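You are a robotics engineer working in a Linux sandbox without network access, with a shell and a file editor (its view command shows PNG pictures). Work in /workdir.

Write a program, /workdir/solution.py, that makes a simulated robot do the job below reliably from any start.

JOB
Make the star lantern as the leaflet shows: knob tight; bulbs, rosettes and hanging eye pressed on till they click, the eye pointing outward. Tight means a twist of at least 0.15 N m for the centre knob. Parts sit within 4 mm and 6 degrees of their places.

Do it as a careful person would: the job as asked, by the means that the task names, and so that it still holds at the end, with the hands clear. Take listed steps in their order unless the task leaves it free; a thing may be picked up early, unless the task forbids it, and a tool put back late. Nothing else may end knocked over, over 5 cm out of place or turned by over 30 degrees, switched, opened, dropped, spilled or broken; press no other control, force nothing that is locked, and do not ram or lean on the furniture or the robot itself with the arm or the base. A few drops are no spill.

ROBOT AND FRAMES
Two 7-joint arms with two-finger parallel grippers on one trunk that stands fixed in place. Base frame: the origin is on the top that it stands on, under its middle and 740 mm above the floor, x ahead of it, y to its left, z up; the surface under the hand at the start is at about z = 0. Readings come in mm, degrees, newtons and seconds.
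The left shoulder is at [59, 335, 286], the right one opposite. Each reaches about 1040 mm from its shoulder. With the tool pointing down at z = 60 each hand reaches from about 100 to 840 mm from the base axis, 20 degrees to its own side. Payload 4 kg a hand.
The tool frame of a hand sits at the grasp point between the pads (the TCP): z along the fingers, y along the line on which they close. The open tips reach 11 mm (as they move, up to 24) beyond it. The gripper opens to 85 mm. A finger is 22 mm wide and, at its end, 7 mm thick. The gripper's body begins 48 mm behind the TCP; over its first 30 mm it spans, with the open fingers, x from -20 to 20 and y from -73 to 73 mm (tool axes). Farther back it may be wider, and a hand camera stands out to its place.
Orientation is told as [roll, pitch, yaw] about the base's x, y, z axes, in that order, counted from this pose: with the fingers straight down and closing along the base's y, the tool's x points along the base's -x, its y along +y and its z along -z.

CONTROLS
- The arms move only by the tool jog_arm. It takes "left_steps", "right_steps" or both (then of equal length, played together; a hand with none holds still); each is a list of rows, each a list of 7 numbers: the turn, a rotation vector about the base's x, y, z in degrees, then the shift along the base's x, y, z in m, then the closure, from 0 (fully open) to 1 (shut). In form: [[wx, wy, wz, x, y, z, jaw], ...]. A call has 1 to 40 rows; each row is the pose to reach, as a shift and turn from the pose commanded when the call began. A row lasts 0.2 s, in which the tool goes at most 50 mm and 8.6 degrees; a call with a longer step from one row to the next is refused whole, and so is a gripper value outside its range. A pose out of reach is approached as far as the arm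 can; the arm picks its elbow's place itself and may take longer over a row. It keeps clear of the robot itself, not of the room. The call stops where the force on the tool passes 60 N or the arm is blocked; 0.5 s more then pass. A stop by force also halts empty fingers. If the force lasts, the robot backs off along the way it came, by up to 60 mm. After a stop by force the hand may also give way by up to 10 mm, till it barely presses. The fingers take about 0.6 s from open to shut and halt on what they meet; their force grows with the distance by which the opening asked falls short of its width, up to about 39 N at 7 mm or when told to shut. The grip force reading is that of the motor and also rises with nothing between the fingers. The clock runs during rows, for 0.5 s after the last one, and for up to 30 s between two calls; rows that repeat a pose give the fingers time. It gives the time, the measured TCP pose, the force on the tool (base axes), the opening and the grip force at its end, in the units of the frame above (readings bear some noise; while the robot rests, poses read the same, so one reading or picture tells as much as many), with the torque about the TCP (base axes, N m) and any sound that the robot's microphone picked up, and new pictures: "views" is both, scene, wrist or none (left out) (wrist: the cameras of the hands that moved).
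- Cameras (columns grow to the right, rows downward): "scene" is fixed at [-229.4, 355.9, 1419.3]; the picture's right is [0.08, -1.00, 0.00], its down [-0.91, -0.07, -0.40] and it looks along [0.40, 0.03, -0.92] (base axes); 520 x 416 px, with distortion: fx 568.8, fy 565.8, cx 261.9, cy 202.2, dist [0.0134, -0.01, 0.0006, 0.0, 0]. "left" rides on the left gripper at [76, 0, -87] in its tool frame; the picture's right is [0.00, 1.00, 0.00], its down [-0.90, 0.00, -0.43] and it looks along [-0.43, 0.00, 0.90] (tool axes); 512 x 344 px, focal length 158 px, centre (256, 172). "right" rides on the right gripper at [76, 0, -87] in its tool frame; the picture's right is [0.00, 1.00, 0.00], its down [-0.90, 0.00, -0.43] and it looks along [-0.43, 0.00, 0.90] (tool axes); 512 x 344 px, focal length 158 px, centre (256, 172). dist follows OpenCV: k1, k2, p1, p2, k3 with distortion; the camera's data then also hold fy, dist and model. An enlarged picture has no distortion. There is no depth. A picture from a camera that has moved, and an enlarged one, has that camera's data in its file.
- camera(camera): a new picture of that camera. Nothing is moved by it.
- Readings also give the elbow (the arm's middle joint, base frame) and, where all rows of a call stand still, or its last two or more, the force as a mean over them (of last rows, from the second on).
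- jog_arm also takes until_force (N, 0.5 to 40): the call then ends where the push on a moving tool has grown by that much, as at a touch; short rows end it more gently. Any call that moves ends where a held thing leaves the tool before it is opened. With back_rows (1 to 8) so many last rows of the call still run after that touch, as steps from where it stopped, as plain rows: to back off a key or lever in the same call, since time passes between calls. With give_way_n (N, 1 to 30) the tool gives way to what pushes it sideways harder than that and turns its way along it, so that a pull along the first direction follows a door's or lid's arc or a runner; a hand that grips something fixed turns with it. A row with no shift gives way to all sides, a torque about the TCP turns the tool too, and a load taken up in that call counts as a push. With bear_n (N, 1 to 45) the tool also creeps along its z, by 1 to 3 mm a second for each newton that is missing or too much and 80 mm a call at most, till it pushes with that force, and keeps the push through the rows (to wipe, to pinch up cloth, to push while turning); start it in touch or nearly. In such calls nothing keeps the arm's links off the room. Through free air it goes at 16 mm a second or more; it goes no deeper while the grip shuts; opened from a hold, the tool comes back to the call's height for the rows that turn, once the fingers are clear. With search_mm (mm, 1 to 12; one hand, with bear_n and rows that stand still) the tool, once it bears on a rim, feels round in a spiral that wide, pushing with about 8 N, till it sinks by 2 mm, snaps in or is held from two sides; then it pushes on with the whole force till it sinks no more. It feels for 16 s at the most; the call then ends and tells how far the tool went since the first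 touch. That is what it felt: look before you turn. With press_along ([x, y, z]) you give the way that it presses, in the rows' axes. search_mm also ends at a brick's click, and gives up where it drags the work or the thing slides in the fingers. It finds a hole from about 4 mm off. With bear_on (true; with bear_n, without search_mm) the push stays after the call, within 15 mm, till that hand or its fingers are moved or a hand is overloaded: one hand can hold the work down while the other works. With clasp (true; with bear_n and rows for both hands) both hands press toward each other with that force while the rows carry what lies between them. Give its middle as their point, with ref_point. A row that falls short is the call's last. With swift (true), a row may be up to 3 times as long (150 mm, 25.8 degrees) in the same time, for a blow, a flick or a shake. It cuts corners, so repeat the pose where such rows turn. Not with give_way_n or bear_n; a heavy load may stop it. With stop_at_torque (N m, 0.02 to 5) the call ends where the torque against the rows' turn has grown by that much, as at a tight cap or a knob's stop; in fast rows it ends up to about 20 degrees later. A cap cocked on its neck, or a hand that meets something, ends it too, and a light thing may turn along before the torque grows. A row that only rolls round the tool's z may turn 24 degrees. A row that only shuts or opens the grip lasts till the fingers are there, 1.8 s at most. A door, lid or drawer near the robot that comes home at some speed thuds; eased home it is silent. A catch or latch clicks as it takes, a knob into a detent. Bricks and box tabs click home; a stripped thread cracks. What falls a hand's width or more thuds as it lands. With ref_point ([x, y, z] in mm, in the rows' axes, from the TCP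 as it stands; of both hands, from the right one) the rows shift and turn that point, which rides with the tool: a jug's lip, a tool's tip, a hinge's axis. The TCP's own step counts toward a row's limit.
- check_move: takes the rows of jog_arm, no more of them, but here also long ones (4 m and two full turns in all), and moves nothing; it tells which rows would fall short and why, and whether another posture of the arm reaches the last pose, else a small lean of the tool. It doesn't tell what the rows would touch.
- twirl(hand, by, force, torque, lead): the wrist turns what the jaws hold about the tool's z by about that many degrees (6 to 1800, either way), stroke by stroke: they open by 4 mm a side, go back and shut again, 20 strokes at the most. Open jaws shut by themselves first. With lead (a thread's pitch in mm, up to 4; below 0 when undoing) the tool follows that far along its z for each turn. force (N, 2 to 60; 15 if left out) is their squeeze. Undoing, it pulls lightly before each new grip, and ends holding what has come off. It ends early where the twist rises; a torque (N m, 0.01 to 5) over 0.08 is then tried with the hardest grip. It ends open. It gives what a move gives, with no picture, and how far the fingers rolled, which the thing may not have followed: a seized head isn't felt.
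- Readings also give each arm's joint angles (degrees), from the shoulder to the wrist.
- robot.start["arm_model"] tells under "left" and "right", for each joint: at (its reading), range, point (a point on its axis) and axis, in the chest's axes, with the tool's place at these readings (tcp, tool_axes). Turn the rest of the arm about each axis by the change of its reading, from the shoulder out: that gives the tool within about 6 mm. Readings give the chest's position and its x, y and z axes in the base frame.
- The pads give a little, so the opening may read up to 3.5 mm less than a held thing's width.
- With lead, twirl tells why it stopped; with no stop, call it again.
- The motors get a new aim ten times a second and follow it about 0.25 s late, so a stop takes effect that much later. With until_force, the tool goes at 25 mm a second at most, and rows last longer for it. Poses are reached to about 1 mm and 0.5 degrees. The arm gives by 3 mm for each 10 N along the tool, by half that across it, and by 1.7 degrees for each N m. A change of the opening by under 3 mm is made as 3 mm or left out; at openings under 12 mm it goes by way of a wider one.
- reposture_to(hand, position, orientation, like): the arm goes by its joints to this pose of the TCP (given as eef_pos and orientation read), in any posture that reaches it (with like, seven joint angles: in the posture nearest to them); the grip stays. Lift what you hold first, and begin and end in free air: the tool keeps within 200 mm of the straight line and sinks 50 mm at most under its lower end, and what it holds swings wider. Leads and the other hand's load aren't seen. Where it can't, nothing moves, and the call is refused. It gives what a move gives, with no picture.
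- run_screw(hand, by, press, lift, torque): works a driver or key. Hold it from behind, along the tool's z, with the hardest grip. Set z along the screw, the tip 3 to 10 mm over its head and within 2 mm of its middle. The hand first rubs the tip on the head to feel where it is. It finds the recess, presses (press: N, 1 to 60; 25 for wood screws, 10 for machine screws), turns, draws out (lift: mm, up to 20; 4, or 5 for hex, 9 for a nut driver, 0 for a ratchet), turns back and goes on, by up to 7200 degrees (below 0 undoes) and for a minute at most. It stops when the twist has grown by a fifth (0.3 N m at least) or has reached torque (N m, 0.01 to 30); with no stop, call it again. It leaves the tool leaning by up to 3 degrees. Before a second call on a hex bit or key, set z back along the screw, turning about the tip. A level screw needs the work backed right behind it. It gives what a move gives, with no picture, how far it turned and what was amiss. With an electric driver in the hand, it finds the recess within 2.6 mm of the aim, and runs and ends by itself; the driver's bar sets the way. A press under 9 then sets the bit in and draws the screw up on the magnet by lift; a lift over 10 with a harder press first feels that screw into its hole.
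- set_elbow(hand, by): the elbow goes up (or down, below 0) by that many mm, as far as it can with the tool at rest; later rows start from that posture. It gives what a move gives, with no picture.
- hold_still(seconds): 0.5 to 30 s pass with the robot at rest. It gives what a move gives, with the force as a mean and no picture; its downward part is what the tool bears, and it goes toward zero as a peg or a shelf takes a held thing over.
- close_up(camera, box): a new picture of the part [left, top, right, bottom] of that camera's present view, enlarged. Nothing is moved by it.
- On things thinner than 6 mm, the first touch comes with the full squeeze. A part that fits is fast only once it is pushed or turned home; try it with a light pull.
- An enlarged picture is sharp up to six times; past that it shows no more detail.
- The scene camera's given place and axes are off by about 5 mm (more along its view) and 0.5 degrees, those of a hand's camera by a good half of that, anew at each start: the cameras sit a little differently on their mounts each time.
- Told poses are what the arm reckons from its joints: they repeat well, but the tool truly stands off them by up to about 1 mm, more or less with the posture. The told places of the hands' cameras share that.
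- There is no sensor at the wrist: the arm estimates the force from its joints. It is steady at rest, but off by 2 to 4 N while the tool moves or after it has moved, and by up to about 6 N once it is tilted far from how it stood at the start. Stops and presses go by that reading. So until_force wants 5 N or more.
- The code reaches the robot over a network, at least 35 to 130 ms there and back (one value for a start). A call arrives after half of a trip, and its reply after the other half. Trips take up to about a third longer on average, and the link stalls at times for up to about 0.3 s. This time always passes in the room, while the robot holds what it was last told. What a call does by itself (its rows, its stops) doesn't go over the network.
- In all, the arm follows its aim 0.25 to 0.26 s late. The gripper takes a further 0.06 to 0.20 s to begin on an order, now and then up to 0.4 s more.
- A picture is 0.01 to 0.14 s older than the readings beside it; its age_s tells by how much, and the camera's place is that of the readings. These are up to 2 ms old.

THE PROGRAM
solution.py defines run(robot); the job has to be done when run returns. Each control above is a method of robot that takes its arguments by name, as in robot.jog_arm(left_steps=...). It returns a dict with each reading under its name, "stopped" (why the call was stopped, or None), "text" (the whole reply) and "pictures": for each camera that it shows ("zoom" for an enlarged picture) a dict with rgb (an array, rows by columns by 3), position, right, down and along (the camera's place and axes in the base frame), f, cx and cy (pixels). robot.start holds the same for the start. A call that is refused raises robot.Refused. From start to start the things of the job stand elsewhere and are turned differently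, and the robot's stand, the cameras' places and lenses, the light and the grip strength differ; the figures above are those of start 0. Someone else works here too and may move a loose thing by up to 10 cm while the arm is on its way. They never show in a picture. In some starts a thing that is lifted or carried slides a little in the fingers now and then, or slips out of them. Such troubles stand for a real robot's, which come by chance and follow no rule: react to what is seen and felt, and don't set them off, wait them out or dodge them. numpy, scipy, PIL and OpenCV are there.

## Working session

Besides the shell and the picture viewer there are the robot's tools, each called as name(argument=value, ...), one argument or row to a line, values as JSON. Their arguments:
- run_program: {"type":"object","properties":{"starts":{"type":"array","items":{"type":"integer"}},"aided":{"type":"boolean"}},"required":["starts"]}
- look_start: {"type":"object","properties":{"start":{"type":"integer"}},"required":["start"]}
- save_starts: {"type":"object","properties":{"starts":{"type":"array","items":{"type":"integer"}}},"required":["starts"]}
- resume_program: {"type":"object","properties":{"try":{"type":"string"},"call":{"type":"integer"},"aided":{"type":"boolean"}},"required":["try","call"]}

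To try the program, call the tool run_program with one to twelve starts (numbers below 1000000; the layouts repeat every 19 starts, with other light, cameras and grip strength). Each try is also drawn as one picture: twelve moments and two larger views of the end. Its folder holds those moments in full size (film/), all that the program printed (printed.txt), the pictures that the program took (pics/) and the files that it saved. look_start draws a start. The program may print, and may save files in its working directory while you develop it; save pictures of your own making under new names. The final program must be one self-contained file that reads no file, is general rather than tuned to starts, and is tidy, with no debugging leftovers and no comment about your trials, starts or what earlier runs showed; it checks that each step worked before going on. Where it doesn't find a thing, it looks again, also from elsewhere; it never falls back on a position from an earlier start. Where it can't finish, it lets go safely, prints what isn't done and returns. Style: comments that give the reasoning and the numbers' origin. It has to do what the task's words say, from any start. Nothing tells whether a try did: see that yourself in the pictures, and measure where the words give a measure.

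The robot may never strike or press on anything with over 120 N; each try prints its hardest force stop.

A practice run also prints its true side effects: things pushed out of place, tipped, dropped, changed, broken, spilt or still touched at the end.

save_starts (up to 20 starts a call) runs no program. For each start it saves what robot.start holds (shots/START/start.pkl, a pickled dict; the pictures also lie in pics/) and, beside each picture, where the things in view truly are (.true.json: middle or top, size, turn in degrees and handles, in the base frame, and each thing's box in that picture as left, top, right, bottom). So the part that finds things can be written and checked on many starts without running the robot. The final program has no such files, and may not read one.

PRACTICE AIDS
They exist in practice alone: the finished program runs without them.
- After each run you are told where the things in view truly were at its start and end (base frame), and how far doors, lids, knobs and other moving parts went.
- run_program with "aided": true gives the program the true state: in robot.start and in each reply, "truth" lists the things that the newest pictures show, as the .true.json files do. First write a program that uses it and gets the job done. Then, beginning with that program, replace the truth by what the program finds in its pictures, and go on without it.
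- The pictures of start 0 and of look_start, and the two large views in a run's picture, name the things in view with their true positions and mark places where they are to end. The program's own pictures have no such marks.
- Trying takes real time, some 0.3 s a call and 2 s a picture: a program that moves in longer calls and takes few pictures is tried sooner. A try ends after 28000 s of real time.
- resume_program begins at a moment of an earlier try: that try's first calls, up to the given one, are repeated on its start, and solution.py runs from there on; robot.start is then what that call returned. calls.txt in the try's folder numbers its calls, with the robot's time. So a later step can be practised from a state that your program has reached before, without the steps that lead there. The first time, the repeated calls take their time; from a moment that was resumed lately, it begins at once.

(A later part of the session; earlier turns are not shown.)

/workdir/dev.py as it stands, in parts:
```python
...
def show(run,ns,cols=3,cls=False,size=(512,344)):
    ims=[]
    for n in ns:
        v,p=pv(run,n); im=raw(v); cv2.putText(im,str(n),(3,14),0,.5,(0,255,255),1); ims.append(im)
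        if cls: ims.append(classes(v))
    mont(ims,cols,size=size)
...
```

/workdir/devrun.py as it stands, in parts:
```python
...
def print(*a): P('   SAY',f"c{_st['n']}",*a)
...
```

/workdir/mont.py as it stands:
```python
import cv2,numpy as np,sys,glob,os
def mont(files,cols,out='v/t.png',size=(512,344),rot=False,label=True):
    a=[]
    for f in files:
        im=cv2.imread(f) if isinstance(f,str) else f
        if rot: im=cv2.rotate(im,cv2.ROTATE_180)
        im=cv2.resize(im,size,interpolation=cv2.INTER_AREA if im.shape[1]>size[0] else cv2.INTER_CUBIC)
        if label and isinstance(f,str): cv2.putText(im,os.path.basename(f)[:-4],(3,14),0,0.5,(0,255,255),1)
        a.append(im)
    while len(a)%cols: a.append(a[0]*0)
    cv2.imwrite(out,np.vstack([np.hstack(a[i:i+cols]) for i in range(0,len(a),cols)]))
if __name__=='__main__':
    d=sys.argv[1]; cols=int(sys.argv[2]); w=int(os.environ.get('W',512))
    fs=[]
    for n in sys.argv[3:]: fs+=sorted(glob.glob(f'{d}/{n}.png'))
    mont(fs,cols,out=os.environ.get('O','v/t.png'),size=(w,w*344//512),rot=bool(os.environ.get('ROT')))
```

```bash
cd /workdir && sed -n 1,80p dev.py; cat src/f_table.py
```

```text
import glob,pickle,os,sys,json,types,time
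from mont import mont
for f in sorted(glob.glob('/workdir/src/[a-y]*.py')): exec(compile(open(f).read(),f,'exec'))
np.set_printoptions(precision=2,suppress=True,linewidth=160)
def ld(d,n): return pickle.load(open(glob.glob(f'/workdir/runs/{d}/{n}.pkl' if os.path.isdir(f'/workdir/runs/{d}') else f'/workdir/runs/{d}*/{n}.pkl')[0],'rb'))
def draw(view,shape,pose,k=1,im=None):
    if im is None: im=cv2.resize(np.clip(view.rgb[:,:,::-1],0,255).astype(np.uint8),None,fx=k,fy=k,interpolation=cv2.INTER_CUBIC)
    ic=inverse(view.eye)@pose
    p,n,c=outline(view,shape,ic,3.0)
    if len(p)==0: return im
    px=view.to_pixels(carry(ic,p)); o=find_edges(view,px,n,c,3)
    for q,oo in zip(px,o):
        col=(0,0,255) if not np.isfinite(oo) else (0,255,0) if abs(oo)<1.2 else (0,255,255)
        cv2.circle(im,tuple(np.round(((q+.5)*k-.5)*8).astype(int)),int(5*k),col,-1,shift=3)
    return im
def fit_dims(views,make,d0,placing,nx,reaches=(3,2,1,1,.7),ds=3.0,xs=None):
    """joint fit of dims and poses; samples are re-expressed on the vertices by nearest segment"""
    from scipy.optimize import least_squares
    d=np.array(d0,float); x=np.zeros(nx); xs=np.full(nx,10.) if xs is None else np.array(xs,float)
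    for reach in reaches:
        M=[]
        sh=make(d); shs=[make(d+e*0.01) for e in np.eye(len(d))]
        V=np.vstack([c for _,c in sh]); dV=np.stack([(np.vstack([c for _,c in s])-V)/0.01 for s in shs],-1)
        for v,ic in zip(views,placing(x)):
            p,n,c=outline(v,sh,ic,3.0)
            if not len(p): M.append(None); continue
            # find supporting vertex pairs
            A=[];B=[];o=0
            for _,cn in sh:
                r=cv2.convexHull(v.to_pixels(carry(ic,cn)).astype(np.float32),returnPoints=False)[:,0]; A+=list(r+o); B+=list(np.roll(r,-1)+o); o+=len(cn)
            A=np.array(A);B=np.array(B); E=V[B]-V[A]
            t=np.clip(((p[:,None]-V[A])*E).sum(-1)/np.maximum((E*E).sum(-1),1e-9),0,1); k=np.linalg.norm(V[A]+t[...,None]*E-p[:,None],axis=-1).argmin(1); t=t[np.arange(len(p)),k]
            dp=dV[A[k]]*(1-t)[:,None,None]+dV[B[k]]*t[:,None,None]
            s=carry(ic,p); px=v.to_pixels(s); off=find_edges(v,px,n,c,int(np.clip(reach*v.f/np.median(s[:,2]),3,60))); ok=np.isfinite(off)
            M.append((p[ok],dp[ok],n[ok],((px*n).sum(1)+off)[ok]))
        def res(y):
            return np.concatenate([(v.to_pixels(carry(ic,m[0]+m[1]@(y[nx:]-d)))*m[2]).sum(1)-m[3] for v,ic,m in zip(views,placing(y[:nx]),M) if m]+[(y[nx:]-d0)/ds,y[:nx]/xs])
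        y=np.r_[x,d]
        for it in range(4):
            e=res(y); w=1/np.sqrt(1+(e/max(1,reach*1.5))**2)/3; w[-len(y):]=1
            r=least_squares(lambda y:res(y)*w,y,max_nfev=3); y=r.x
        x=y[:nx]; d=y[nx:]; r.fun=res(y)
    print('n',len(r.fun),'median px',np.median(np.abs(r.fun)))
    return x,d
def pose_of(r,side):
    p=shift(*r[side+'_eef_pos']); p[:3,:3]=Rotation.from_euler('xyz',r[side+'_orientation'],degrees=True).as_matrix()@DOWN[:3,:3]; return p
def view_of(d,n,side,mount=np.eye(4),gains=(1,1,1)):
    p=ld(d,n); T=pose_of(p['reply'],side)
    return View(p,mount,gains,[carry(T,b) for b in finger_bodies(p['reply'][side+'_gripper_width'])]),T
def shade(v,im=None):
    if im is None: im=np.clip(v.rgb[:,:,::-1]*1.3,0,255).astype(np.uint8).copy()
    cv2.drawContours(im,cv2.findContours(cv2.resize(v.blind,im.shape[1::-1]),cv2.RETR_LIST,cv2.CHAIN_APPROX_NONE)[0],-1,(255,0,255),1); return im
ML=nudge([-3.29,-1.72,0.08,0.09,0.16,-0.07]); MR=nudge([-1.18,-0.3,2.08,0.02,0.14,0.08])
def classes(v):
    im=np.zeros((*v.size,3),np.uint8)
    for n,c in dict(solid=(128,0,128),table=(90,60,30),white=(255,255,255),wood=(60,110,160),gold=(0,170,200),yellow=(0,255,255),green=(0,200,0),red=(0,0,255),pink=(200,120,255),blue=(255,80,0)).items(): im[v.masks[n]]=c
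    im[v.blind>0]//=3
    return im

def start_of(n): return pickle.load(open(f'/workdir/shots/{n%19}/start.pkl','rb'))
def truth_of(n):
    out={}
    for f in glob.glob(f'/workdir/shots/{n%19}/pics/*.true.json'):
        for t in json.load(open(f))['things']: out[(t['name'],tuple(t['centre']))]=t
    return list(out.values())
def survey_of(run,n):
    s=start_of(n); vs=[]
    for f in sorted(glob.glob(f'/workdir/runs/{run}_start{n}/[lr][0-9].pkl')):
        nm=os.path.basename(f)[:-4]; side='left' if nm[0]=='l' else 'right'
        vs.append(view_of(f'{run}_start{n}',nm,side,np.eye(4),Hand(types.SimpleNamespace(start=s),side).gains)[0])
    return vs

def pv(run,n,hide_load=False):
    """view + record of a picture saved by the dev build"""
    p=pickle.load(open(f'/workdir/runs/{run}/p{int(n):04d}.pkl','rb')); p['rgb']=cv2.imdecode(p['rgb'],-1)
    T=pose_of(p['reply'],p['side']); p['T']=T
    hid=[carry(T,b) for b in finger_bodies(p['reply'][p['side']+'_gripper_width'])]
    KN={k.name:k for k in KINDS}
    p['mounted']=[(KN[a],b) for a,b in p.get('mounted',[])]
    if p.get('load'):
# ---------------------------------------------------------------------------------------------
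# The map of the table
# ---------------------------------------------------------------------------------------------

class Table:
    """How high things stand on the table, on a grid whose first index runs along x."""

    CELL = 2.0
    CORNER = np.array([-100.0, -1000.0])
    # Heights are rounded up to these: fine where the lantern's layers lie, coarse above.
    LEVELS = np.array([8, 17, 21, 24, 30, 50, 75, 100, 125, 150, 180, 210, 240, 270, 900.0])
    # No loose part is higher than PART, and other small things stay under LOW. The highest things
    # on the table are the leaflets, tent cards whose fronts rise by SLOPE.
    PART, LOW, TALL, WALL, SLOPE = 24, 50, 270, 900, 1.82

    def __init__(self):
        cells = np.moveaxis(np.indices((550, 1050)), 0, -1)
        self.points = np.dstack([self.CORNER + cells * self.CELL, np.zeros(cells.shape[:2])])
        self.bare = np.zeros(cells.shape[:2], bool)
        self.foreign = np.zeros_like(self.bare)
        self.tall = np.zeros(self.bare.shape)
        self.distances = None
        self.stack([])

    def cell(self, points):
        cells = np.round((np.asarray(points)[..., :2] - self.CORNER) / self.CELL).astype(int)
        return tuple(np.moveaxis(np.clip(cells, 0, np.array(self.bare.shape) - 1), -1, 0))

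    def disc(self, point, radius):
        return np.hypot(self.points[..., 0] - point[0], self.points[..., 1] - point[1]) < radius

    def is_open(self, point):
        """What seems to lie within a tall thing is a picture on a leaflet, or a part of the robot."""
        return self.tall[self.cell(point)] < 30

    def distance_to(self, cells):
        return cv2.distanceTransform((~cells).astype(np.uint8), cv2.DIST_L2, 5).clip(0, 1000) * self.CELL

    def flatten(self, view, steepest):
        """Each cell's pixel, and whether it is in sight within that angle from straight down."""
        in_camera = carry(view.inward, self.points)
        pixels = view.to_pixels(in_camera)
        blind = cv2.dilate(view.blind, np.ones((13, 13), np.uint8))
        return pixels, (self.disc(view.eye[:3, 3], view.eye[2, 3] * math.tan(math.radians(steepest)))
                        & (in_camera[..., 2] > 20) & (sample(blind, pixels) == 0)
                        & (pixels > 0).all(-1) & (pixels < np.array(view.size[::-1]) - 1).all(-1))

    def draw(self, views, frame, parts, posts):
        """Makes the map from views of all sides: a cell is bare if any of them shows the table there."""
        bare = self.disc(frame[:3, 3], 180)
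        for view in views:
            pixels, seen = self.flatten(view, 62)
            bare |= seen & (sample(view.masks["table"].astype(np.uint8), pixels) > 0)
        patches, _ = ndimage.label(ndimage.binary_opening(ndimage.binary_closing(bare)))
        self.bare = patches == patches[self.cell(frame[:3, 3])]
        rows, columns = (np.flatnonzero(self.bare.sum(axis) > 50) for axis in (1, 0))
        top = np.zeros_like(bare)
        top[rows[0] + 3:rows[-1] - 3, columns[0] + 3:columns[-1] - 3] = True
        self.foreign = ~self.bare
        for point, size in parts:
            self.foreign &= ~self.disc(point, size / 2 + 12)
        # What a disc of 45 mm fits into is no small thing, and may be tall and overhang by 20 mm.
        inside = self.distance_to(self.distance_to(~(top & self.foreign)) > 45)
        self.tall = np.where((inside < 65) | (self.distance_to(top) > 70), self.TALL, 0.0)
        self.slope_leaflet(inside < 45, frame)
        self.tall[rows[-1]:] = self.WALL
        for point in posts:
            self.tall[self.disc(point, 54)] = self.WALL

    def slope_leaflet(self, large, frame):
        """The large thing behind the frame is the leaflet; the hands need the room over its foot."""
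        x, y = self.points[:, 0, 0], self.points[0, :, 1]
        fronts = x[(large & (x[:, None] > frame[0, 3])).argmax(0)]
        level = np.abs(fronts - np.median(fronts[np.abs(y - frame[1, 3]) < 100])) < 20
        level &= (np.abs(y - frame[1, 3]) < 300) & (fronts > frame[0, 3])
        if level.sum() * self.CELL > 250:
            behind = x[:, None] - np.polyval(np.polyfit(y[level], fronts[level], 1), y)
            leaflet = ndimage.binary_dilation(level, iterations=35) & (behind > -30)
            self.tall[leaflet] = np.minimum(self.tall, self.SLOPE * np.maximum(behind + 3, 0))[leaflet]

    def renew(self, view, frame, ignored):
        """A view from close above replaces what was known; the bodies in `ignored` count as table."""
        pixels, seen = self.flatten(view, 40)
        margin = 2 * round(4 * view.f / view.eye[2, 3]) + 1
        skipped = cv2.dilate(view.silhouette(ignored), np.ones((margin, margin), np.uint8))
        self.bare[seen] = sample((~view.masks["solid"]).astype(np.uint8) | skipped, pixels)[seen] > 0
        self.bare |= self.disc(frame[:3, 3], 150)
        # The wooden things, frame and rack, are no higher than the parts.
        self.foreign &= self.distance_to(seen & (sample(view.masks["wood"].astype(np.uint8), pixels) > 0)) > 10

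    def stack(self, bodies):
        """Works out the room round all that is on the map, and round these bodies."""
        heights = np.maximum(self.tall, ~self.bare * np.where(self.foreign, self.LOW, self.PART))
        for corners in bodies:
            footprint = np.zeros(self.bare.shape, np.uint8)
            fill_hull(footprint, ((corners[:, :2] - self.CORNER) / self.CELL)[:, ::-1], 1)
            heights[footprint > 0] = np.maximum(heights[footprint > 0], corners[:, 2].max() - 0.3)
        self.distances = np.array([self.distance_to(heights > below) for below in (0, *self.LEVELS[:-1])])

    def intrusion(self, poses, balls):
        """0 if all balls have the gap they wish for, 1 if one touches something, more if it is inside."""
        centres = balls[:, :3] @ np.swapaxes(poses[..., :3, :3], -1, -2) + poses[..., None, :3, 3]
        beside = np.moveaxis(self.distances[(slice(None), *self.cell(centres))], 0, -1)
        gaps = np.hypot(beside, np.maximum(centres[..., 2:] - self.LEVELS, 0)).min(-1)
        # The finger tips alone may come right down to the table top.
        gaps = np.minimum(gaps, centres[..., 2] + np.where(balls[:, 4] > 4, 0, balls[:, 4])) - balls[:, 3]
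        return np.maximum(1 - gaps / balls[:, 4], 0).max(-1)

    def free_spots(self, radius):
        """Places 40 mm apart with bare table within that radius or, failing that, those with the most.

        They are well out from the robot's posts and well short of the leaflets.
        """
        spots, room = self.points[::20, ::20], self.distances[0, ::20, ::20]
        room = room * (spots[..., 0] > 180) * (spots[..., 0] < 600)
        return spots[room >= min(radius, np.sort(room, None)[-6])]
```

```bash
cd /workdir && sed -n 80,140p dev.py; cat src/c_shapes.py; sed -n '/def hand_balls/,/^class/p;/def tip_reach/,/^def /p;/def finger_bodies/,/^def /p' src/e_hand.py | head -80
```

```text
    if p.get('load'):
        p['load']=(KN[p['load'][0]],p['load'][1])
        if hide_load: hid+=bodies_of(moved(T@p['load'][1],p['load'][0].shape))
    return View(p,p.get('mount',np.eye(4)),p.get('gains',np.ones(3)),hid),p
def raw(v): return np.clip(v.rgb[:,:,::-1],0,255).astype(np.uint8).copy()
def show(run,ns,cols=3,cls=False,size=(512,344)):
    ims=[]
    for n in ns:
        v,p=pv(run,n); im=raw(v); cv2.putText(im,str(n),(3,14),0,.5,(0,255,255),1); ims.append(im)
        if cls: ims.append(classes(v))
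    mont(ims,cols,size=size)
def lantern(p):
    parts=[carry(seat,b) for k,seat in p['mounted'] for b in bodies_of(k.shape)]
    return [("red", TAB), *dyed("solid", WHEEL + STUDS + parts)]
def wire(v,im,bodies,col=(0,255,255),k=1):
    for b in bodies:
        if carry(v.inward,b)[:,2].min()<15: continue
        h=cv2.convexHull(np.round(((v.project(b)+.5)*k-.5)*8).astype(np.int32)); cv2.polylines(im,[h],True,col,1,cv2.LINE_AA,3)
    return im
# ---------------------------------------------------------------------------------------------
# Shapes: lists of (colour, corners) of convex bodies, those in front last. The sizes are measured
# from enlarged pictures of the parts. Colour None only hides; "solid" is whatever isn't table.
# ---------------------------------------------------------------------------------------------

def lathe(profile, x=0.0, sides=32):
    """The corners of a round body with these (radius, height) pairs."""
    angles = np.arange(sides) * 2 * np.pi / sides
    return np.array([[x + r * math.cos(a), r * math.sin(a), z] for r, z in profile for a in angles])


def prism(corners, low, high):
    return np.array([[x, y, z] for x, y in corners for z in (low, high)], float)


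def block(x0, x1, y0, y1, low, high):
    return prism([(x0, y0), (x1, y0), (x1, y1), (x0, y1)], low, high)


def hoop(inner, outer, high, pieces, x=0.0):
    """A flat ring as convex pieces."""
    angles = np.linspace(0, 2 * np.pi, pieces + 1)
    return [prism([(x + r * math.cos(a), r * math.sin(a)) for r in (inner, outer) for a in pair], 0, high)
            for pair in zip(angles, angles[1:])]


def around(count, corners):
    return [carry(turn(z=360 * k / count), corners) for k in range(count)]


def dyed(colour, bodies):
    return [(colour, corners) for corners in bodies]


def moved(pose, shape):
    return [(colour, carry(pose, corners)) for colour, corners in shape]


def bodies_of(shape):
    return [corners for _, corners in shape]


# The frame: origin under its post, the red tab along x.
TAB = block(147, 177.4, -11.9, 11.9, 0, 7.7)
WHEEL = [*hoop(141.9, 154.2, 7.9, 60), lathe([(42.6, 0), (42.6, 7.9)], sides=48),
         *around(5, block(30, 145, -11.8, 11.8, 0, 7.9))]
SOCKETS = around(5, lathe([(6.8, 7.9), (6.8, 20.1), (6.1, 20.8)], x=60.8))
PEGS = [*around(5, lathe([(2.8, 7.9), (2.8, 16.8)], x=-148, sides=12)),
        lathe([(2.8, 7.7), (2.8, 16.8)], x=167.2, sides=12), lathe([(4.5, 7.9), (4.5, 44)], sides=12)]
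FRAME = [("red", TAB), *dyed("wood", WHEEL + PEGS), *dyed("green", SOCKETS)]
# A star point: origin under its large hole, tip along x; a plate and the handle on it.
POINT = [prism([(-46.5, -9.3), (-46.5, 9.3), (-11.7, 34.7), (-11.7, -34.7), (88.8, 0)], 0, 8.8),
         block(18.5, 56.7, -6, 6, 8.8, 21)]
# A bulb, upright: origin at the underside of the collar between stem and glass.
STEM = [lathe([(3.0, -13), (3.85, -11.8), (3.85, 0)]), lathe([(7.1, 0), (7.1, 4.7)])]
GLASS = [lathe([(8.0, 4.7), (8.45, 10.4), (8.4, 14.4), (6.8, 18.4), (4.3, 21.4), (1.7, 23.2)])]
# The flower: a petal along x.
FLOWER = [lathe([(32, 0), (32, 4)], sides=40),
          *around(10, prism([(30, -9.4), (30, 9.4), (36.7, 2.8), (37.5, 0), (36.7, -2.8)], 0, 4)),
          lathe([(18.5, 4), (18.5, 13.3)])]
KNOB = [lathe([(13.47, 0), (13.47, 11), (11.15, 15.9), (7.1, 18.25), (2, 19)])]
ROSETTE = [lathe([(18.25, 0), (19.2, 11.9), (16.3, 16.6), (10.75, 21.1), (2, 22)])]
# The hanging eye: origin under its boss, the ring along x.
EYE = [*hoop(9.0, 13.1, 6.1, 24, x=20.2), lathe([(9.05, 0), (9.05, 14.2)])]


def tip_reach(width):
    """How far the finger tips stand beyond the TCP: they swing on links of 57 mm."""
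    return math.sqrt(57.15 ** 2 - (min(width, 86) / 2 - 5.5) ** 2) - 32.7


def finger_bodies(width):
    """What the gripper hides from its own camera, in the tool's frame, with a small margin."""
    tip, inner = tip_reach(width), width / 2 - 1.0
    pad = block(-12, 12, inner, inner + 10, tip - 40, tip + 1)
    back = block(-9, 9, inner + 5, inner + 17, tip - 45, tip - 6)
    links = np.vstack([block(-15, 15, inner, inner + 30, tip - 50, tip - 36), block(-20, 20, 4, 75, -70, -55)])
    palm = block(-20, 30, -45, 45, -85, -62)
    return [body * [1, side, 1] for body in (pad, back, links) for side in (1, -1)] + [palm]


def hand_balls(width):
    """Balls that enclose fingers, gripper, camera and wrist, in the tool's frame.

    Each is x, y, z, radius and the gap wished for round it: small at the finger tips, whose
    place and neighbours are known well.
    """
    tip, half = tip_reach(width), width / 2
    finger = [(x, half + 3.5, tip - 3.5, 3.5, 3) for x in (-7.5, 0, 7.5)]
    finger += [(x, half + 7, tip - 14, 8, 4) for x in (-4, 4)]
    finger += [(0, half + 10, tip - 33, 17, 6), (0, 0.3 * half + 36, -40, 23, 10), (0, 0.15 * half + 42, -66, 24, 12)]
    body = [(0, 0, -82, 40), (0, 0, -115, 42), (-42, 0, -105, 23), (81, 0, -98, 22), (48, 0, -125, 20),
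            (52, 30, -160, 26), (52, -30, -160, 26), *[(0, 0, z, 48) for z in range(-160, -311, -50)]]
    return np.array([(x, side * y, *rest) for x, y, *rest in finger for side in (1, -1)]
                    + [(*ball, 12) for ball in body], float)
```

```bash
cd /workdir && ./p <<'E'
ims=[]
for r,ns in (('019_start11',[870,874,861]),('019_start4',[642,665,762])):
    for n in ns:
        try: v,p=pv(r,n)
        except Exception as e: print(n,e); continue
        im=raw(v); cv2.putText(im,str(n),(3,14),0,.5,(0,255,255),1); ims.append(im)
mont(ims,3,size=(420,340))
E
```

```text
(no output)
```

View /workdir/v/t.png

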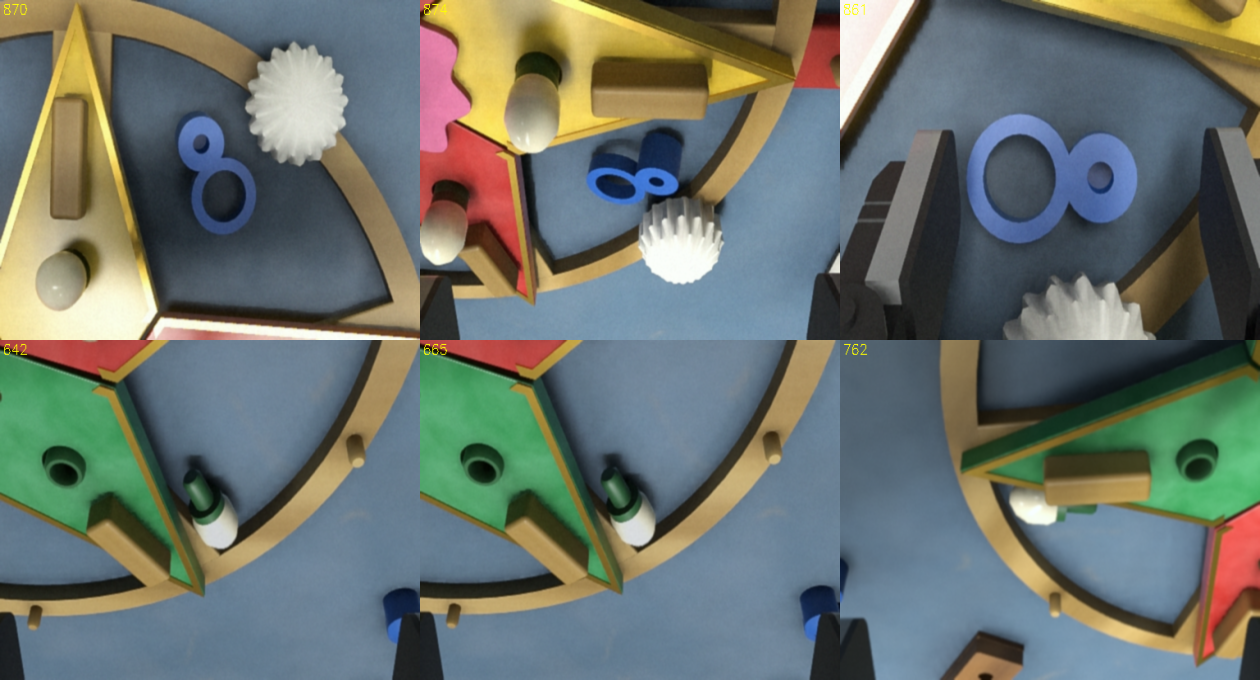

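```bash
cd /workdir && awk '/== 11 knob c675/{f=1} f' runs/019_start18/log.txt | grep -v "^   c[0-9]* t[0-9]* repos.*REPOS'\]$" | cut -c1-200 | head -30; ./p <<'E'
import glob
ns=sorted(int(f[-8:-4]) for f in glob.glob('runs/019_start18/p*.pkl'))
print([n for n in ns if 690<n<760])
show('019_start18',[n for n in ns if 693<n<735][:9],size=(420,300))
E
```

```text
== 11 knob c675 t1044 frame [397.9 260.1] 0.3
   p0685 locate [ 217.4 -174.9] 0.87 [ 218.1 -173.1]
   p0685 measure_lying 1.00 [ 0.3 -0.2  0.   0.  -0.  -2.9] 
   plan 0.12 left direct | lean 20 str 0.00 intr 0.00 | lean 20 str 0.00 intr 0.00
   p0689 measure_lying 1.00 [-0.8  0.1  0.   0.   0.  -1.9] 
   p0694 measure_load 0.87 [-1.6  0.3 -0.4  0.  -2.7  0.1] 
   p0699 fit_frame True 0.93 [-1.6  1.5  0.1  0.1  0.  -0.6] 
   p0700 measure_load 0.86 [ 0.2 -0.  -0.2  0.  -1.3 -0.2] 
   c702 t1090 jog_a {'until_force': 6} [-0.  -0.1  8. ] F [0.1, -2.1, 1.8] Mz 0.19 w 25.6 43.8 row 10 (left hand): touch 
   p0708 fit_frame True 0.96 [-0.  -0.1  0.3  0.   0.   0.2] 
   SAY c713 knob: it isn't on its seat
== 11 knob c713 t1102 frame [396.3 261.5] -0.1
   p0719 locate [396.3 261.5] 0.00 [416.3 241.5]
   p0724 locate [396.3 261.5] 0.00 [419.6 280.5]
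   p0730 locate [475.2 262.1] 0.00 [448.6 255.2]
   p0735 locate [475.2 262.1] 0.00 [458.  261.6]
   p0742 locate [426.4 353.2] 0.00 [406.4 373.2]
   p0742 locate [460.5 220.4] 0.49 [461.3 217.3]
   p0746 locate [461.8 217. ] 0.00 [492.3 227.1]
   p0750 locate [477.1 231.8] 0.04 [455.1 201.3]
   p0750 ANYWAY 0.10 [471.7 223.1  14.5] [472.  221.3  16.1] tilt 63 head -81 low -0.2
   p0756 locate [426.4 353.2] 0.00 [431.1 373. ]
   p0762 locate [454.5 603.7] 0.00 [474.5 623.7]
   p0767 locate [454.5 603.7] 0.00 [465.2 631.8]
   p0772 fit_frame True 0.97 [-0.2 -0.3  0.2  0.  -0.   0.1] 
   p0814 locate [ 507.7 -234.6] 0.27 [ 498.9 -249.1]
   p0819 locate [ 507.7 -234.6] 0.32 [ 494.  -245.1]
   p0823 locate [ 493.9 -245. ] 0.35 [ 444.  -251.8]
   p0827 locate [ 449.6 -192.1] 0.21 [ 425.2 -292. ]
   p0827 ANYWAY 0.16 [ 449.2 -253.1    3.5] [ 445.1 -254.2    4.4] tilt 95 head -141 low -9.1
[694, 699, 700, 708, 718, 719, 723, 724, 729, 730, 734, 735, 740, 741, 742, 746, 750, 755, 756]
```

View /workdir/v/t.png

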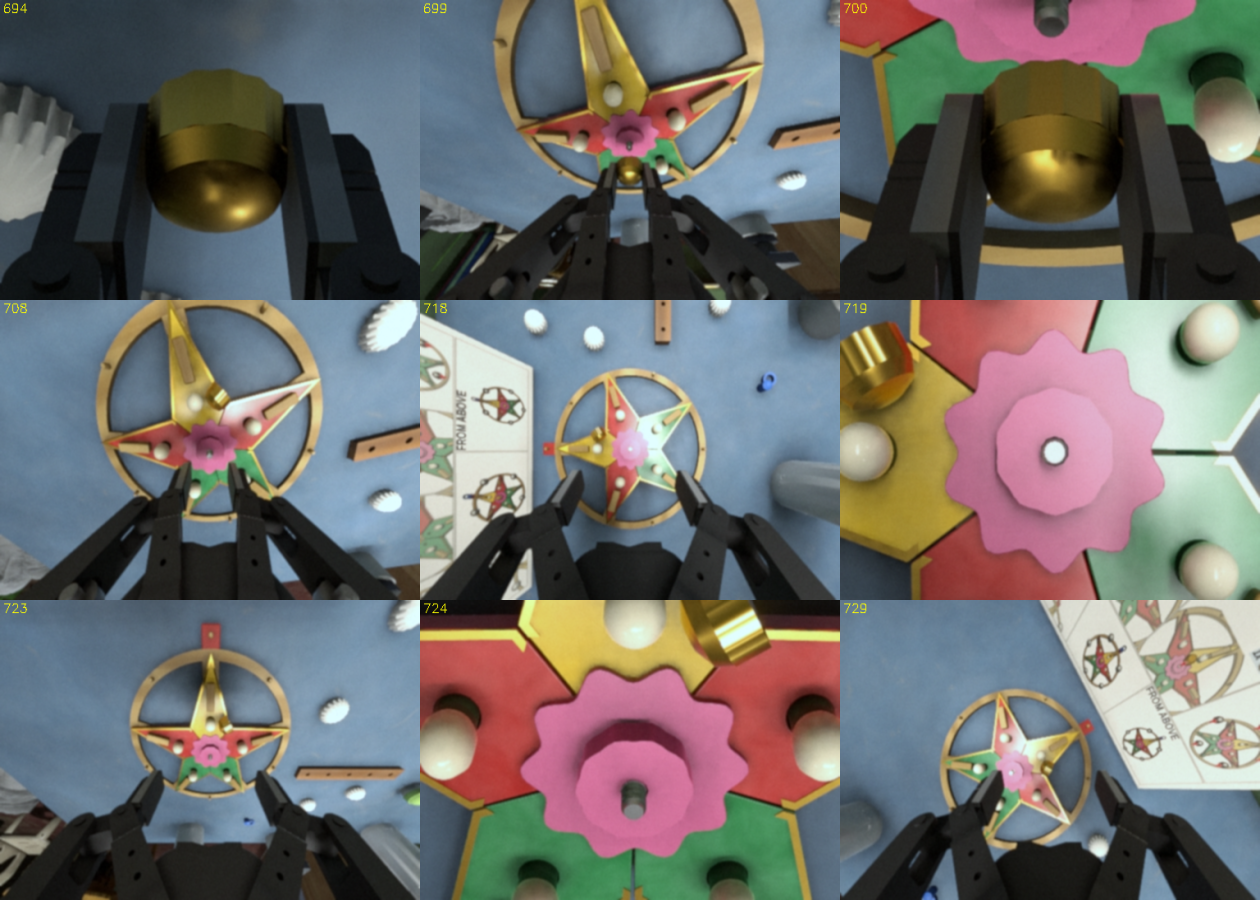

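```bash
cd /workdir && sed -n '701,713p' runs/019_start18/calls.txt | cut -c1-220; for s in 10 11 13 15 16 17 0 1 2 5; do echo "-- $s: $(awk '/== 11 knob/{f=1} /== 12/{f=0} f' runs/019_start$s/log.txt | grep -E "plan|until_force': 6|search" | cut -c1-110 | tr '\n' ' ') twirls $(grep -c twirl runs/019_start$s/log.txt)"; done; awk '/== 11 knob/{f=1} /== 12/{f=0} f' runs/019_start1/log.txt | grep -E "twirl|torque" | cut -c1-260; ls runs/019_start18/film | head -20
```

```text
701 1087.6 s jog_arm
702 1090.2 s jog_arm
703 1091.2 s jog_arm
704 1092.5 s jog_arm
705 1092.6 s check_move
706 1093.7 s jog_arm
707 1094.7 s jog_arm
708 1094.8 s camera
709 1096.7 s jog_arm
710 1098.8 s jog_arm
711 1100.0 s jog_arm
712 1101.1 s jog_arm
713 1102.5 s jog_arm
-- 10:    plan 0.03 right direct | lean 0 str 0.03 intr 0.00 | lean 0 str 0.00 intr 0.00    c651 t1000 jog_a {'until_force': 6} [-0.1 -0.2  9.3] F [-0.7, -1.0, 1.4] Mz -0.17 w 26.9 30.1 row 10 (right  twirls 5
-- 11:    plan 0.19 right direct | lean 20 str 0.07 intr 0.00 | lean 20 str 0.00 intr 0.00    c559 t859 jog_a {'until_force': 6} [0.1 0.3 7.9] F [-2.0, -0.1, 1.8] Mz 0.28 w 25.7 31.8 row 10 (right hand  twirls 5
-- 13:    plan 0.01 right direct | lean 0 str 0.01 intr 0.00 | lean 0 str 0.00 intr 0.00    c542 t789 jog_a {'until_force': 6} [0.5 0.  9.3] F [0.0, -1.2, 0.9] Mz 0.06 w 25.5 29.3 row 9 (right hand):  twirls 6
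-- 15:    plan 0.01 right direct | lean 0 str 0.00 intr 0.00 | lean 0 str 0.00 intr 0.00    c626 t1004 jog_a {'until_force': 6} [ 0.2 -0.2  9.7] F [-1.4, -0.5, 1.5] Mz 0.11 w 26.7 25.1 row 8 (right h    c627 t1017 jog_a {'bear_n': 7, 'search_mm': 4} [-9.   0.2  4.8] F [-0.8, -4.1, 9.0] Mz 0.19 w 26.5 26.1  ['  twirls 5
-- 16:    plan 0.05 right direct | lean 0 str 0.04 intr 0.00 | lean 0 str 0.00 intr 0.00    c630 t1002 jog_a {'until_force': 6} [-0.1  0.2  7.7] F [-0.7, 0.0, -1.1] Mz -0.05 w 25.9 25.0 row 10 (right  twirls 5
-- 17:    plan 0.02 right direct | lean 0 str 0.02 intr 0.00 | lean 0 str 0.00 intr 0.00    c570 t851 jog_a {'until_force': 6} [-0.2  0.3  7.9] F [-2.1, 0.1, -0.1] Mz -0.09 w 25.7 29.7 row 10 (right   twirls 5
-- 0:    plan 0.12 left direct | lean 20 str 0.01 intr 0.00 | lean 20 str 0.00 intr 0.00    c621 t917 jog_a {'until_force': 6} [0.1 0.1 8.1] F [0.7, 1.9, 2.3] Mz 0.14 w 26.4 38.9 row 10 (left hand):   twirls 5
-- 1:    plan 0.01 right direct | lean 0 str 0.00 intr 0.00 | lean 0 str 0.00 intr 0.00    c510 t764 jog_a {'until_force': 6} [-0.5 -0.1  7.2] F [1.9, 1.6, 1.9] Mz 0.06 w 26.0 25.1 row 10 (right han  twirls 5
-- 2:    plan 0.42 left direct | lean 35 str 0.04 intr 0.00 | lean 35 str 0.02 intr 0.00    c561 t867 jog_a {'until_force': 6} [-0.2 -0.   7.9] F [-0.5, 1.1, 2.8] Mz 0.21 w 26.7 28.2 row 10 (left han  twirls 5
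-- 5:    plan 0.00 right direct | lean 0 str 0.00 intr 0.00 | lean 0 str 0.00 intr 0.00    c600 t924 jog_a {'until_force': 6} [ 0.2 -0.2  7.1] F [-1.3, 1.3, 1.1] Mz 0.1 w 26.8 29.0 row 10 (right han  twirls 6
   c520 t808 twirl {'by': 470, 'lead': 1.0, 'torque': 0.15}  F [0.3, 1.1, -0.5] Mz -0.03 w 39.2 0.1  ['fingers rolled: 470.0', 'strokes: 4']
   c522 t846 twirl {'by': 470, 'lead': 1.0, 'torque': 0.15}  F [-0.1, 1.7, -2.4] Mz -0.07 w 40.7 0.0  ['fingers rolled: 470.0', 'strokes: 4']
   c524 t884 twirl {'by': 470, 'lead': 1.0, 'torque': 0.15}  F [-0.2, -0.5, -1.6] Mz -0.09 w 40.0 0.0  ['fingers rolled: 470.0', 'strokes: 4']
   c526 t922 twirl {'by': 470, 'lead': 1.0, 'torque': 0.15}  F [0.4, 0.4, 0.7] Mz -0.12 w 40.5 0.0  ['fingers rolled: 470.0', 'strokes: 4']
   c528 t955 twirl {'by': 470, 'lead': 1.0, 'torque': 0.15}  F [-0.5, 0.6, -1.6] Mz -0.04 w 40.5 0.0 the twist at the wrist rose to the torque asked for ['fingers rolled: 266.0', 'strokes: 4']
   c532 t960 jog_a {'bear_n': 10, 'stop_at_torque': 0.22}  F [-2.8, 2.7, 1.2] Mz 0.04 w 25.5 24.3 row 6 (right hand): the torque grew by the amount asked; the commanded pose is now the measured one 
   c537 t967 jog_a {'bear_n': 10, 'stop_at_torque': 0.22}  F [-0.4, 2.5, 0.8] Mz 0.07 w 25.5 24.8 row 7 (right hand): the torque grew by the amount asked; the commanded pose is now the measured one 
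00_0s.png
01_85s.png
02_146s.png
03_293s.png
04_457s.png
05_797s.png
06_984s.png
07_1349s.png
08_1662s.png
09_2273s.png
10_2660s.png
11_2962s.png
```

```bash
cd /workdir && cat src/d_view.py
```

```text
# ---------------------------------------------------------------------------------------------
# Pictures
# ---------------------------------------------------------------------------------------------

# In the plane (log red/green, log blue/green) each colour lies on a ray from the origin; shade
# leaves it in place and gloss moves it inward. Each entry is the ray's range of angles and the
# least and the greatest distance, once the table's blue has been balanced to TABLE_TINT.
TINTS = {
    "red": (-20, 12, 0.16, 9),
    "pink": (10, 50, 0.2, 9),
    "purple": (50, 95, 0.3, 9),
    "blue": (95, 152, 0.33, 9),
    "glossy blue": (95, 126, 0.17, 9),
    "table": (115, 192, 0.0, 0.42),
    "green": (197, 235, 0.12, 9),
    "wood": (250, 320, 0.14, 9),
    "gold": (250, 289, 0.3, 9),
    "yellow": (262, 286, 0.45, 9),
}
# The gold of the knob is also seen in the wood and in the gilt borders of the star points.
LOOKALIKES = {"gold": ("wood", "yellow", "red", "green")}
TABLE_TINT = np.array([0.835, 1.0, 1.145])


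class View:
    """A picture with its camera. `eye` is the camera's pose (x right, y down, z along)."""

    def __init__(self, picture, mount, gains, hidden=()):
        self.told = np.eye(4)
        axes = np.array([picture["right"], picture["down"], picture["along"]], float).T
        self.told[:3, :3] = Rotation.from_matrix(axes).as_matrix()
        self.told[:3, 3] = picture["position"]
        self.eye = self.told @ mount
        self.inward = inverse(self.eye)
        self.f = float(picture["f"])
        # The told centre counts from the picture's corner, array indices from a pixel's middle.
        self.centre = np.array([picture["cx"], picture["cy"]], float) - 0.5
        self.rgb = cv2.GaussianBlur(picture["rgb"].astype(np.float32), (0, 0), 0.7) * np.float32(gains)
        self.size = self.rgb.shape[:2]
        self.masks = colour_masks(self.rgb)
        self.blind = self.silhouette(hidden)

    def to_pixels(self, in_camera):
        return self.centre + self.f * in_camera[..., :2] / np.maximum(in_camera[..., 2:], 1.0)

    def project(self, points):
        return self.to_pixels(carry(self.inward, points))

    def at_height(self, pixels, z):
        """The points at height z that these pixels show."""
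        flat = (np.asarray(pixels, float) - self.centre) / self.f
        rays = np.concatenate([flat, np.ones_like(flat[..., :1])], -1) @ self.eye[:3, :3].T
        return self.eye[:3, 3] + rays * (z - self.eye[2, 3]) / np.minimum(rays[..., 2:], -1e-3)

    def paint(self, canvas, points, value):
        """Fills the outline of the convex body with these corners."""
        points = in_front(self.inward, points)
        if len(points):
            fill_hull(canvas, self.project(points), value)

    def silhouette(self, bodies):
        canvas = np.zeros(self.size, np.uint8)
        for corners in bodies:
            self.paint(canvas, corners, 1)
        return canvas

    def scale(self, point):
        """Pixels for a millimetre at that point."""
        return self.f / max(carry(self.inward, point)[2], 15.0)

    def overlook(self, shape, colours):
        """Lets the shape count as bare table, except where something of these colours lies before it."""
        scale = self.scale(self.at_height(np.array(self.size[::-1]) / 2, 0))

        def brush(radius):
            return cv2.getStructuringElement(cv2.MORPH_ELLIPSE, (2 * round(radius * scale) + 1,) * 2)

        def covered_by(bodies):
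            return cv2.dilate(self.silhouette(bodies), brush(3)) > 0

        covered, thing = covered_by(bodies_of(shape)), np.zeros(self.size, np.uint8)
        for colour in colours:
            alike = covered_by(body for own, body in shape if own in (colour, *LOOKALIKES.get(colour, ())))
            # Opening drops the pale fringes along edges; closing, below, takes in gilt and gloss.
            kept = cv2.morphologyEx((self.masks[colour] & ~alike).astype(np.uint8), cv2.MORPH_OPEN, brush(1))
            self.masks[colour][covered] = kept[covered]
            thing |= kept
        thing = cv2.morphologyEx(thing, cv2.MORPH_CLOSE, brush(9))[covered] > 0
        self.masks["solid"][covered], self.masks["table"][covered] = thing, ~thing


def colour_masks(rgb):
    """Where the picture shows each of TINTS, "white", or any "solid" thing rather than the table."""
    logs, value = np.log(rgb + 4), rgb.max(-1)
    redness, blueness = logs[..., 0] - logs[..., 1], logs[..., 2] - logs[..., 1]
    angle, strength = np.degrees(np.arctan2(blueness, redness)), np.hypot(redness, blueness)
    # Deep shadow takes on the colour of the room, so dark places have to show more of their own.
    doubt = 5 / (value + 1)
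    masks = {name: ((angle - low) % 360 < high - low) & (strength > least + doubt) & (strength < most)
             for name, (low, high, least, most) in TINTS.items()}
    pale = blueness - redness < 0.11
    masks["white"] = pale & (strength < 0.3) & (value > 35)
    masks["blue"] |= masks.pop("glossy blue")
    masks["table"] &= ~pale & ~masks["blue"]
    masks["solid"] = np.any([found for name, found in masks.items() if name != "table"], 0) | (pale & (value > 35))
    return masks


def table_gains(view):
    """Factors for red, green and blue that undo the colour cast of a camera that is over the table.

    The commonest colour below it, short of the leaflets, is the table's.
    """
    points = view.at_height(np.moveaxis(np.indices(view.size)[::-1], 0, -1), 0)
    below = (np.linalg.norm(points[..., :2] - view.eye[:2, 3], axis=-1) < 250) & (points[..., 0] < 540)
    colours = view.rgb[below & (view.blind == 0)] + 4
    ratios = np.log(colours / colours[:, 1:2])
    common = np.median(ratios, 0)
    for spread in (0.2, 0.1, 0.05):
        common = np.average(ratios, 0, np.exp(-((ratios - common) ** 2).sum(1) / spread ** 2) + 1e-9)
    return TABLE_TINT / np.exp(common)


def in_front(in_camera, corners):
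    """The corners of what is left of a convex body when it is cut off 15 mm before the camera."""
    depth = carry(in_camera, corners)[:, 2] - 15
    ahead = depth > 0
    part = (depth[ahead, None] / (depth[ahead, None] - depth[~ahead]))[..., None]
    cuts = corners[ahead, None] * (1 - part) + corners[~ahead] * part
    return np.vstack([corners[ahead], cuts.reshape(-1, 3)])


def fill_hull(canvas, pixels, value):
    corners = np.clip(np.round(pixels * 8), -2e5, 2e5).astype(np.int32)
    cv2.fillConvexPoly(canvas, cv2.convexHull(corners), value, shift=3)


def sample(image, pixels):
    """The image at these (column, row) places, an array n x m x 2, interpolated."""
    places = pixels.astype(np.float32)
    return cv2.remap(image, places[..., 0], places[..., 1], cv2.INTER_LINEAR, borderMode=cv2.BORDER_REPLICATE)


def outline(view, shape, in_camera, spacing):
    """Points on the borders that the shape's colours should have in the picture.

    Gives the points (shape's frame), their outward normals (picture) and their colours.
    """
    colours = sorted({colour for colour, _ in shape}, key=str)
    canvas = np.zeros(view.size, np.uint8)
    points, normals, labels = [np.zeros((0, 3))], [np.zeros((0, 2))], [np.zeros(0, int)]
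    for colour, corners in shape:
        corners = in_front(in_camera, corners)
        pixels = view.to_pixels(carry(in_camera, corners))
        if len(pixels) == 0 or (pixels.max(0) < 0).any() or (pixels.min(0) > view.size[::-1]).any():
            continue
        label = colours.index(colour) + 1 if colour else 255
        fill_hull(canvas, pixels, label)
        ring = cv2.convexHull(pixels.astype(np.float32), returnPoints=False)[:, 0]
        after = np.roll(ring, -1)
        sides = pixels[after] - pixels[ring]
        spans = np.maximum(np.linalg.norm(sides, axis=1), 1e-6)
        ends = np.cumsum(spans)
        along = np.arange(spacing / 2, ends[-1], spacing)
        side = np.searchsorted(ends, along)
        part = 1 - (ends[side] - along) / spans[side]
        # Equal steps in the picture are unequal ones on an edge that runs into the distance.
        near, far = (carry(in_camera, corners[end[side]])[:, 2] for end in (ring, after))
        part = (part * near / (part * near + (1 - part) * far))[:, None]
        points.append(corners[ring[side]] * (1 - part) + corners[after[side]] * part)
        normals.append(sides[side][:, ::-1] * [1, -1] / spans[side, None])
        labels.append(np.full(len(side), label))
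    points, normals, labels = np.vstack(points), np.vstack(normals), np.concatenate(labels)
    canvas[view.blind > 0] = 255
    pixels = view.to_pixels(carry(in_camera, points))
    keep = (labels < 255) & (pixels > 5).all(1) & (pixels < np.array(view.size[::-1]) - 6).all(1)
    points, normals, labels, pixels = points[keep], normals[keep], labels[keep], pixels[keep]
    solid = colours.index("solid") + 1 if "solid" in colours else -1
    for step in (-2.0, 2.5, 4.0):
        column, row = np.round(pixels + step * normals).astype(int).T
        there = canvas[row, column]
        borders = (there == 0) | ((there != labels) & (there != 255) & (labels != solid))
        keep = there == labels if step < 0 else borders
        points, normals, labels, pixels = points[keep], normals[keep], labels[keep], pixels[keep]
    return points, normals, np.array(colours, object)[labels - 1]


def find_edges(view, pixels, normals, colours, reach):
    """How far along each normal its colour really ends (NaN where it doesn't within reach)."""
    steps = np.arange(-reach - 5, reach + 6, dtype=float)
    lines = pixels[:, None] + steps[None, :, None] * normals[:, None]
    inside = np.zeros(lines.shape[:2], np.float32)
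    for colour in set(colours):
        inside[colours == colour] = sample(view.masks[colour].astype(np.float32), lines[colours == colour])
    drop = ndimage.correlate1d(inside, np.array([1, 1, 1, 0, -1, -1, -1]) / 3.0, axis=1, mode="nearest")
    drop[sample(view.blind.astype(np.float32), lines) > 0] = 0
    score = np.where(np.abs(steps) <= reach, drop - 0.25 * np.abs(steps) / reach, -1)
    rows, best = np.arange(len(pixels)), score.argmax(1)
    # The mask's border depends on its thresholds; the steepest change of colour near it doesn't.
    fine = np.arange(-3.0, 3.01, 0.5)
    lines = pixels[:, None] + (steps[best, None] + fine)[..., None] * normals[:, None]
    profile = sample(view.rgb, lines)
    slope = np.linalg.norm(profile[:, 4:] - profile[:, :-4], axis=2) / np.sqrt(
        profile[:, 2:-2].sum(2) + 20)
    weight = np.maximum(slope - 0.75 * slope.max(1, keepdims=True), 0) + 1e-9
    offsets = steps[best] + (weight * fine[2:-2]).sum(1) / weight.sum(1)
    return np.where(drop[rows, best] > 0.6, offsets, np.nan)


def fit_outlines(views, shape, placing, spread, reaches):
    """Finds the numbers x for which the shape's outline lies best on the pictures' edges.

    placing(x) lists the shape's pose in each camera; x = 0 is the first guess and `spread` says
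    how far off each number may be. Edges are sought within each of `reaches` (mm) in turn.
    Also gives the share of the outline that then lies on an edge.
    """
    spread = np.asarray(spread, float)
    x = np.zeros(len(spread))
    share = 0.0
    for reach in reaches:
        matches, total = [], 0
        for view, in_camera in zip(views, placing(x)):
            points, normals, colours = outline(view, shape, in_camera, 3.0)
            total += len(points)
            if len(points) == 0:
                matches.append((points, normals, np.zeros(0), np.zeros(0)))
                continue
            seen = carry(in_camera, points)
            pixels, scale = view.to_pixels(seen), view.f / np.median(seen[:, 2])
            window = int(np.clip(reach * scale, 3, 70))
            offsets = find_edges(view, pixels, normals, colours, window)
            found = np.isfinite(offsets)
            goal = ((pixels * normals).sum(1) + offsets)[found]
            matches.append((points[found], normals[found], goal, np.full(found.sum(), max(window / 5, 0.8))))
        slack = np.concatenate([match[3] for match in matches])
        if len(slack) < 12:
            return x, 0.0

        def misfit(trial):
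            return np.concatenate([
                (view.to_pixels(carry(in_camera, points)) * normals).sum(1) - goal
                for view, in_camera, (points, normals, goal, _) in zip(views, placing(trial), matches)])

        for _ in range(4):
            error = misfit(x)
            slopes = np.stack([(misfit(x + step) - error) / 0.01 for step in np.eye(len(x)) * 0.01], 1)
            # Neighbouring points err together, so each counts as if it were 3 pixels unsure.
            weight = 1 / (1 + (error / slack) ** 2) ** 2 / 3.0 ** 2
            normal = slopes.T @ (slopes * weight[:, None]) + np.diag(spread ** -2)
            x = x - np.linalg.solve(normal, slopes.T @ (weight * error) + x / spread ** 2)
        share = float((np.abs(misfit(x)) < 4 * slack).sum()) / total
    return x, share


def fit_pose(view, shape, guess, pivot, spread, reaches):
    """The shape's pose and the share of its outline that fits.

    `spread` is for shifts along and turns about the axes of the pose `pivot`.
    """
    before, after = view.inward @ pivot, inverse(pivot) @ guess
    x, share = fit_outlines([view], shape, lambda x: [before @ nudge(x) @ after], spread, reaches)
    return pivot @ nudge(x) @ after, share


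def match(view, shape, guesses, radius):
    """The guess whose silhouette best covers its colours when slid by up to `radius` mm.

    Gives it, so slid along the table, and a score that is 1 for a full cover with bare table all
    round. Coarse, but unlike a fit it needs no close first guess.
    """
    corners = np.vstack(bodies_of(shape))
    scale = view.scale(carry(guesses[0], corners.mean(0)))
    # Some 70 pixels across the shape are enough to tell its heading.
    shrink = min(1.0, 70 / (np.ptp(corners, axis=0).max() * scale))
    reach = max(2, round(radius * scale * shrink))
    colours = sorted({colour for colour, _ in shape})
    seen = np.array([view.project(carry(guess, corners)) for guess in guesses])
    seen = (np.clip(seen, -1000, 1500) + 0.5) * shrink - 0.5
    origin = np.floor(seen.min((0, 1))) - 5
    width, height = (seen.max((0, 1)) + 7 - origin).astype(int)

    def window(mask):
        """What the fingers hide or the picture cuts off counts half."""
        image = cv2.resize(np.where(view.blind, np.float32(0.5), mask), None, fx=shrink, fy=shrink,
                           interpolation=cv2.INTER_AREA)
        return cv2.warpAffine(image, np.column_stack([np.eye(2), reach - origin]),
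                              (width + 2 * reach, height + 2 * reach), borderValue=0.5)

    images = [window(~view.masks["table"]), *(window(view.masks[colour]) for colour in colours)]
    ends = np.cumsum([len(body) for _, body in shape])
    best, best_score = guesses[0], -1.0
    for guess, pixels in zip(guesses, seen):
        canvas = np.zeros((height, width), np.uint8)
        for (colour, _), body in zip(shape, np.split(pixels - origin, ends)):
            fill_hull(canvas, body, colours.index(colour) + 1)
        # Colours bleed by a pixel, so the rim that has to be bare begins beyond that.
        rim = (cv2.dilate(canvas, np.ones((9, 9))) > 0) & (cv2.dilate(canvas, np.ones((3, 3))) == 0)
        areas = [(rim, -1.0), *((canvas == k + 1, 1 / len(colours)) for k in range(len(colours)))]
        scores = sum(cv2.matchTemplate(image, area.astype(np.float32), cv2.TM_CCORR) * (weight / max(area.sum(), 1))
                     for image, (area, weight) in zip(images, areas))
        _, score, _, place = cv2.minMaxLoc(scores)
        if score > best_score:
            middle = carry(guess, corners.mean(0))
            there = view.at_height(view.project(middle) + (np.array(place) - reach) / shrink, middle[2])
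            best, best_score = shift(*(there - middle)) @ guess, score
    return best, best_score


def crossing(views, points):
    """The place nearest to the lines of sight from each camera to its point."""
    eyes = np.array([view.eye[:3, 3] for view in views])
    across = np.array([np.eye(3) - np.outer(sight, sight) for sight in unit(points - eyes)])
    # A slight pull toward the points themselves settles the depth where the lines are parallel.
    return np.linalg.solve(across.sum(0) + 0.01 * np.eye(3),
                           np.einsum("kij,kj->i", across, eyes) + 0.01 * np.mean(points, 0))
```

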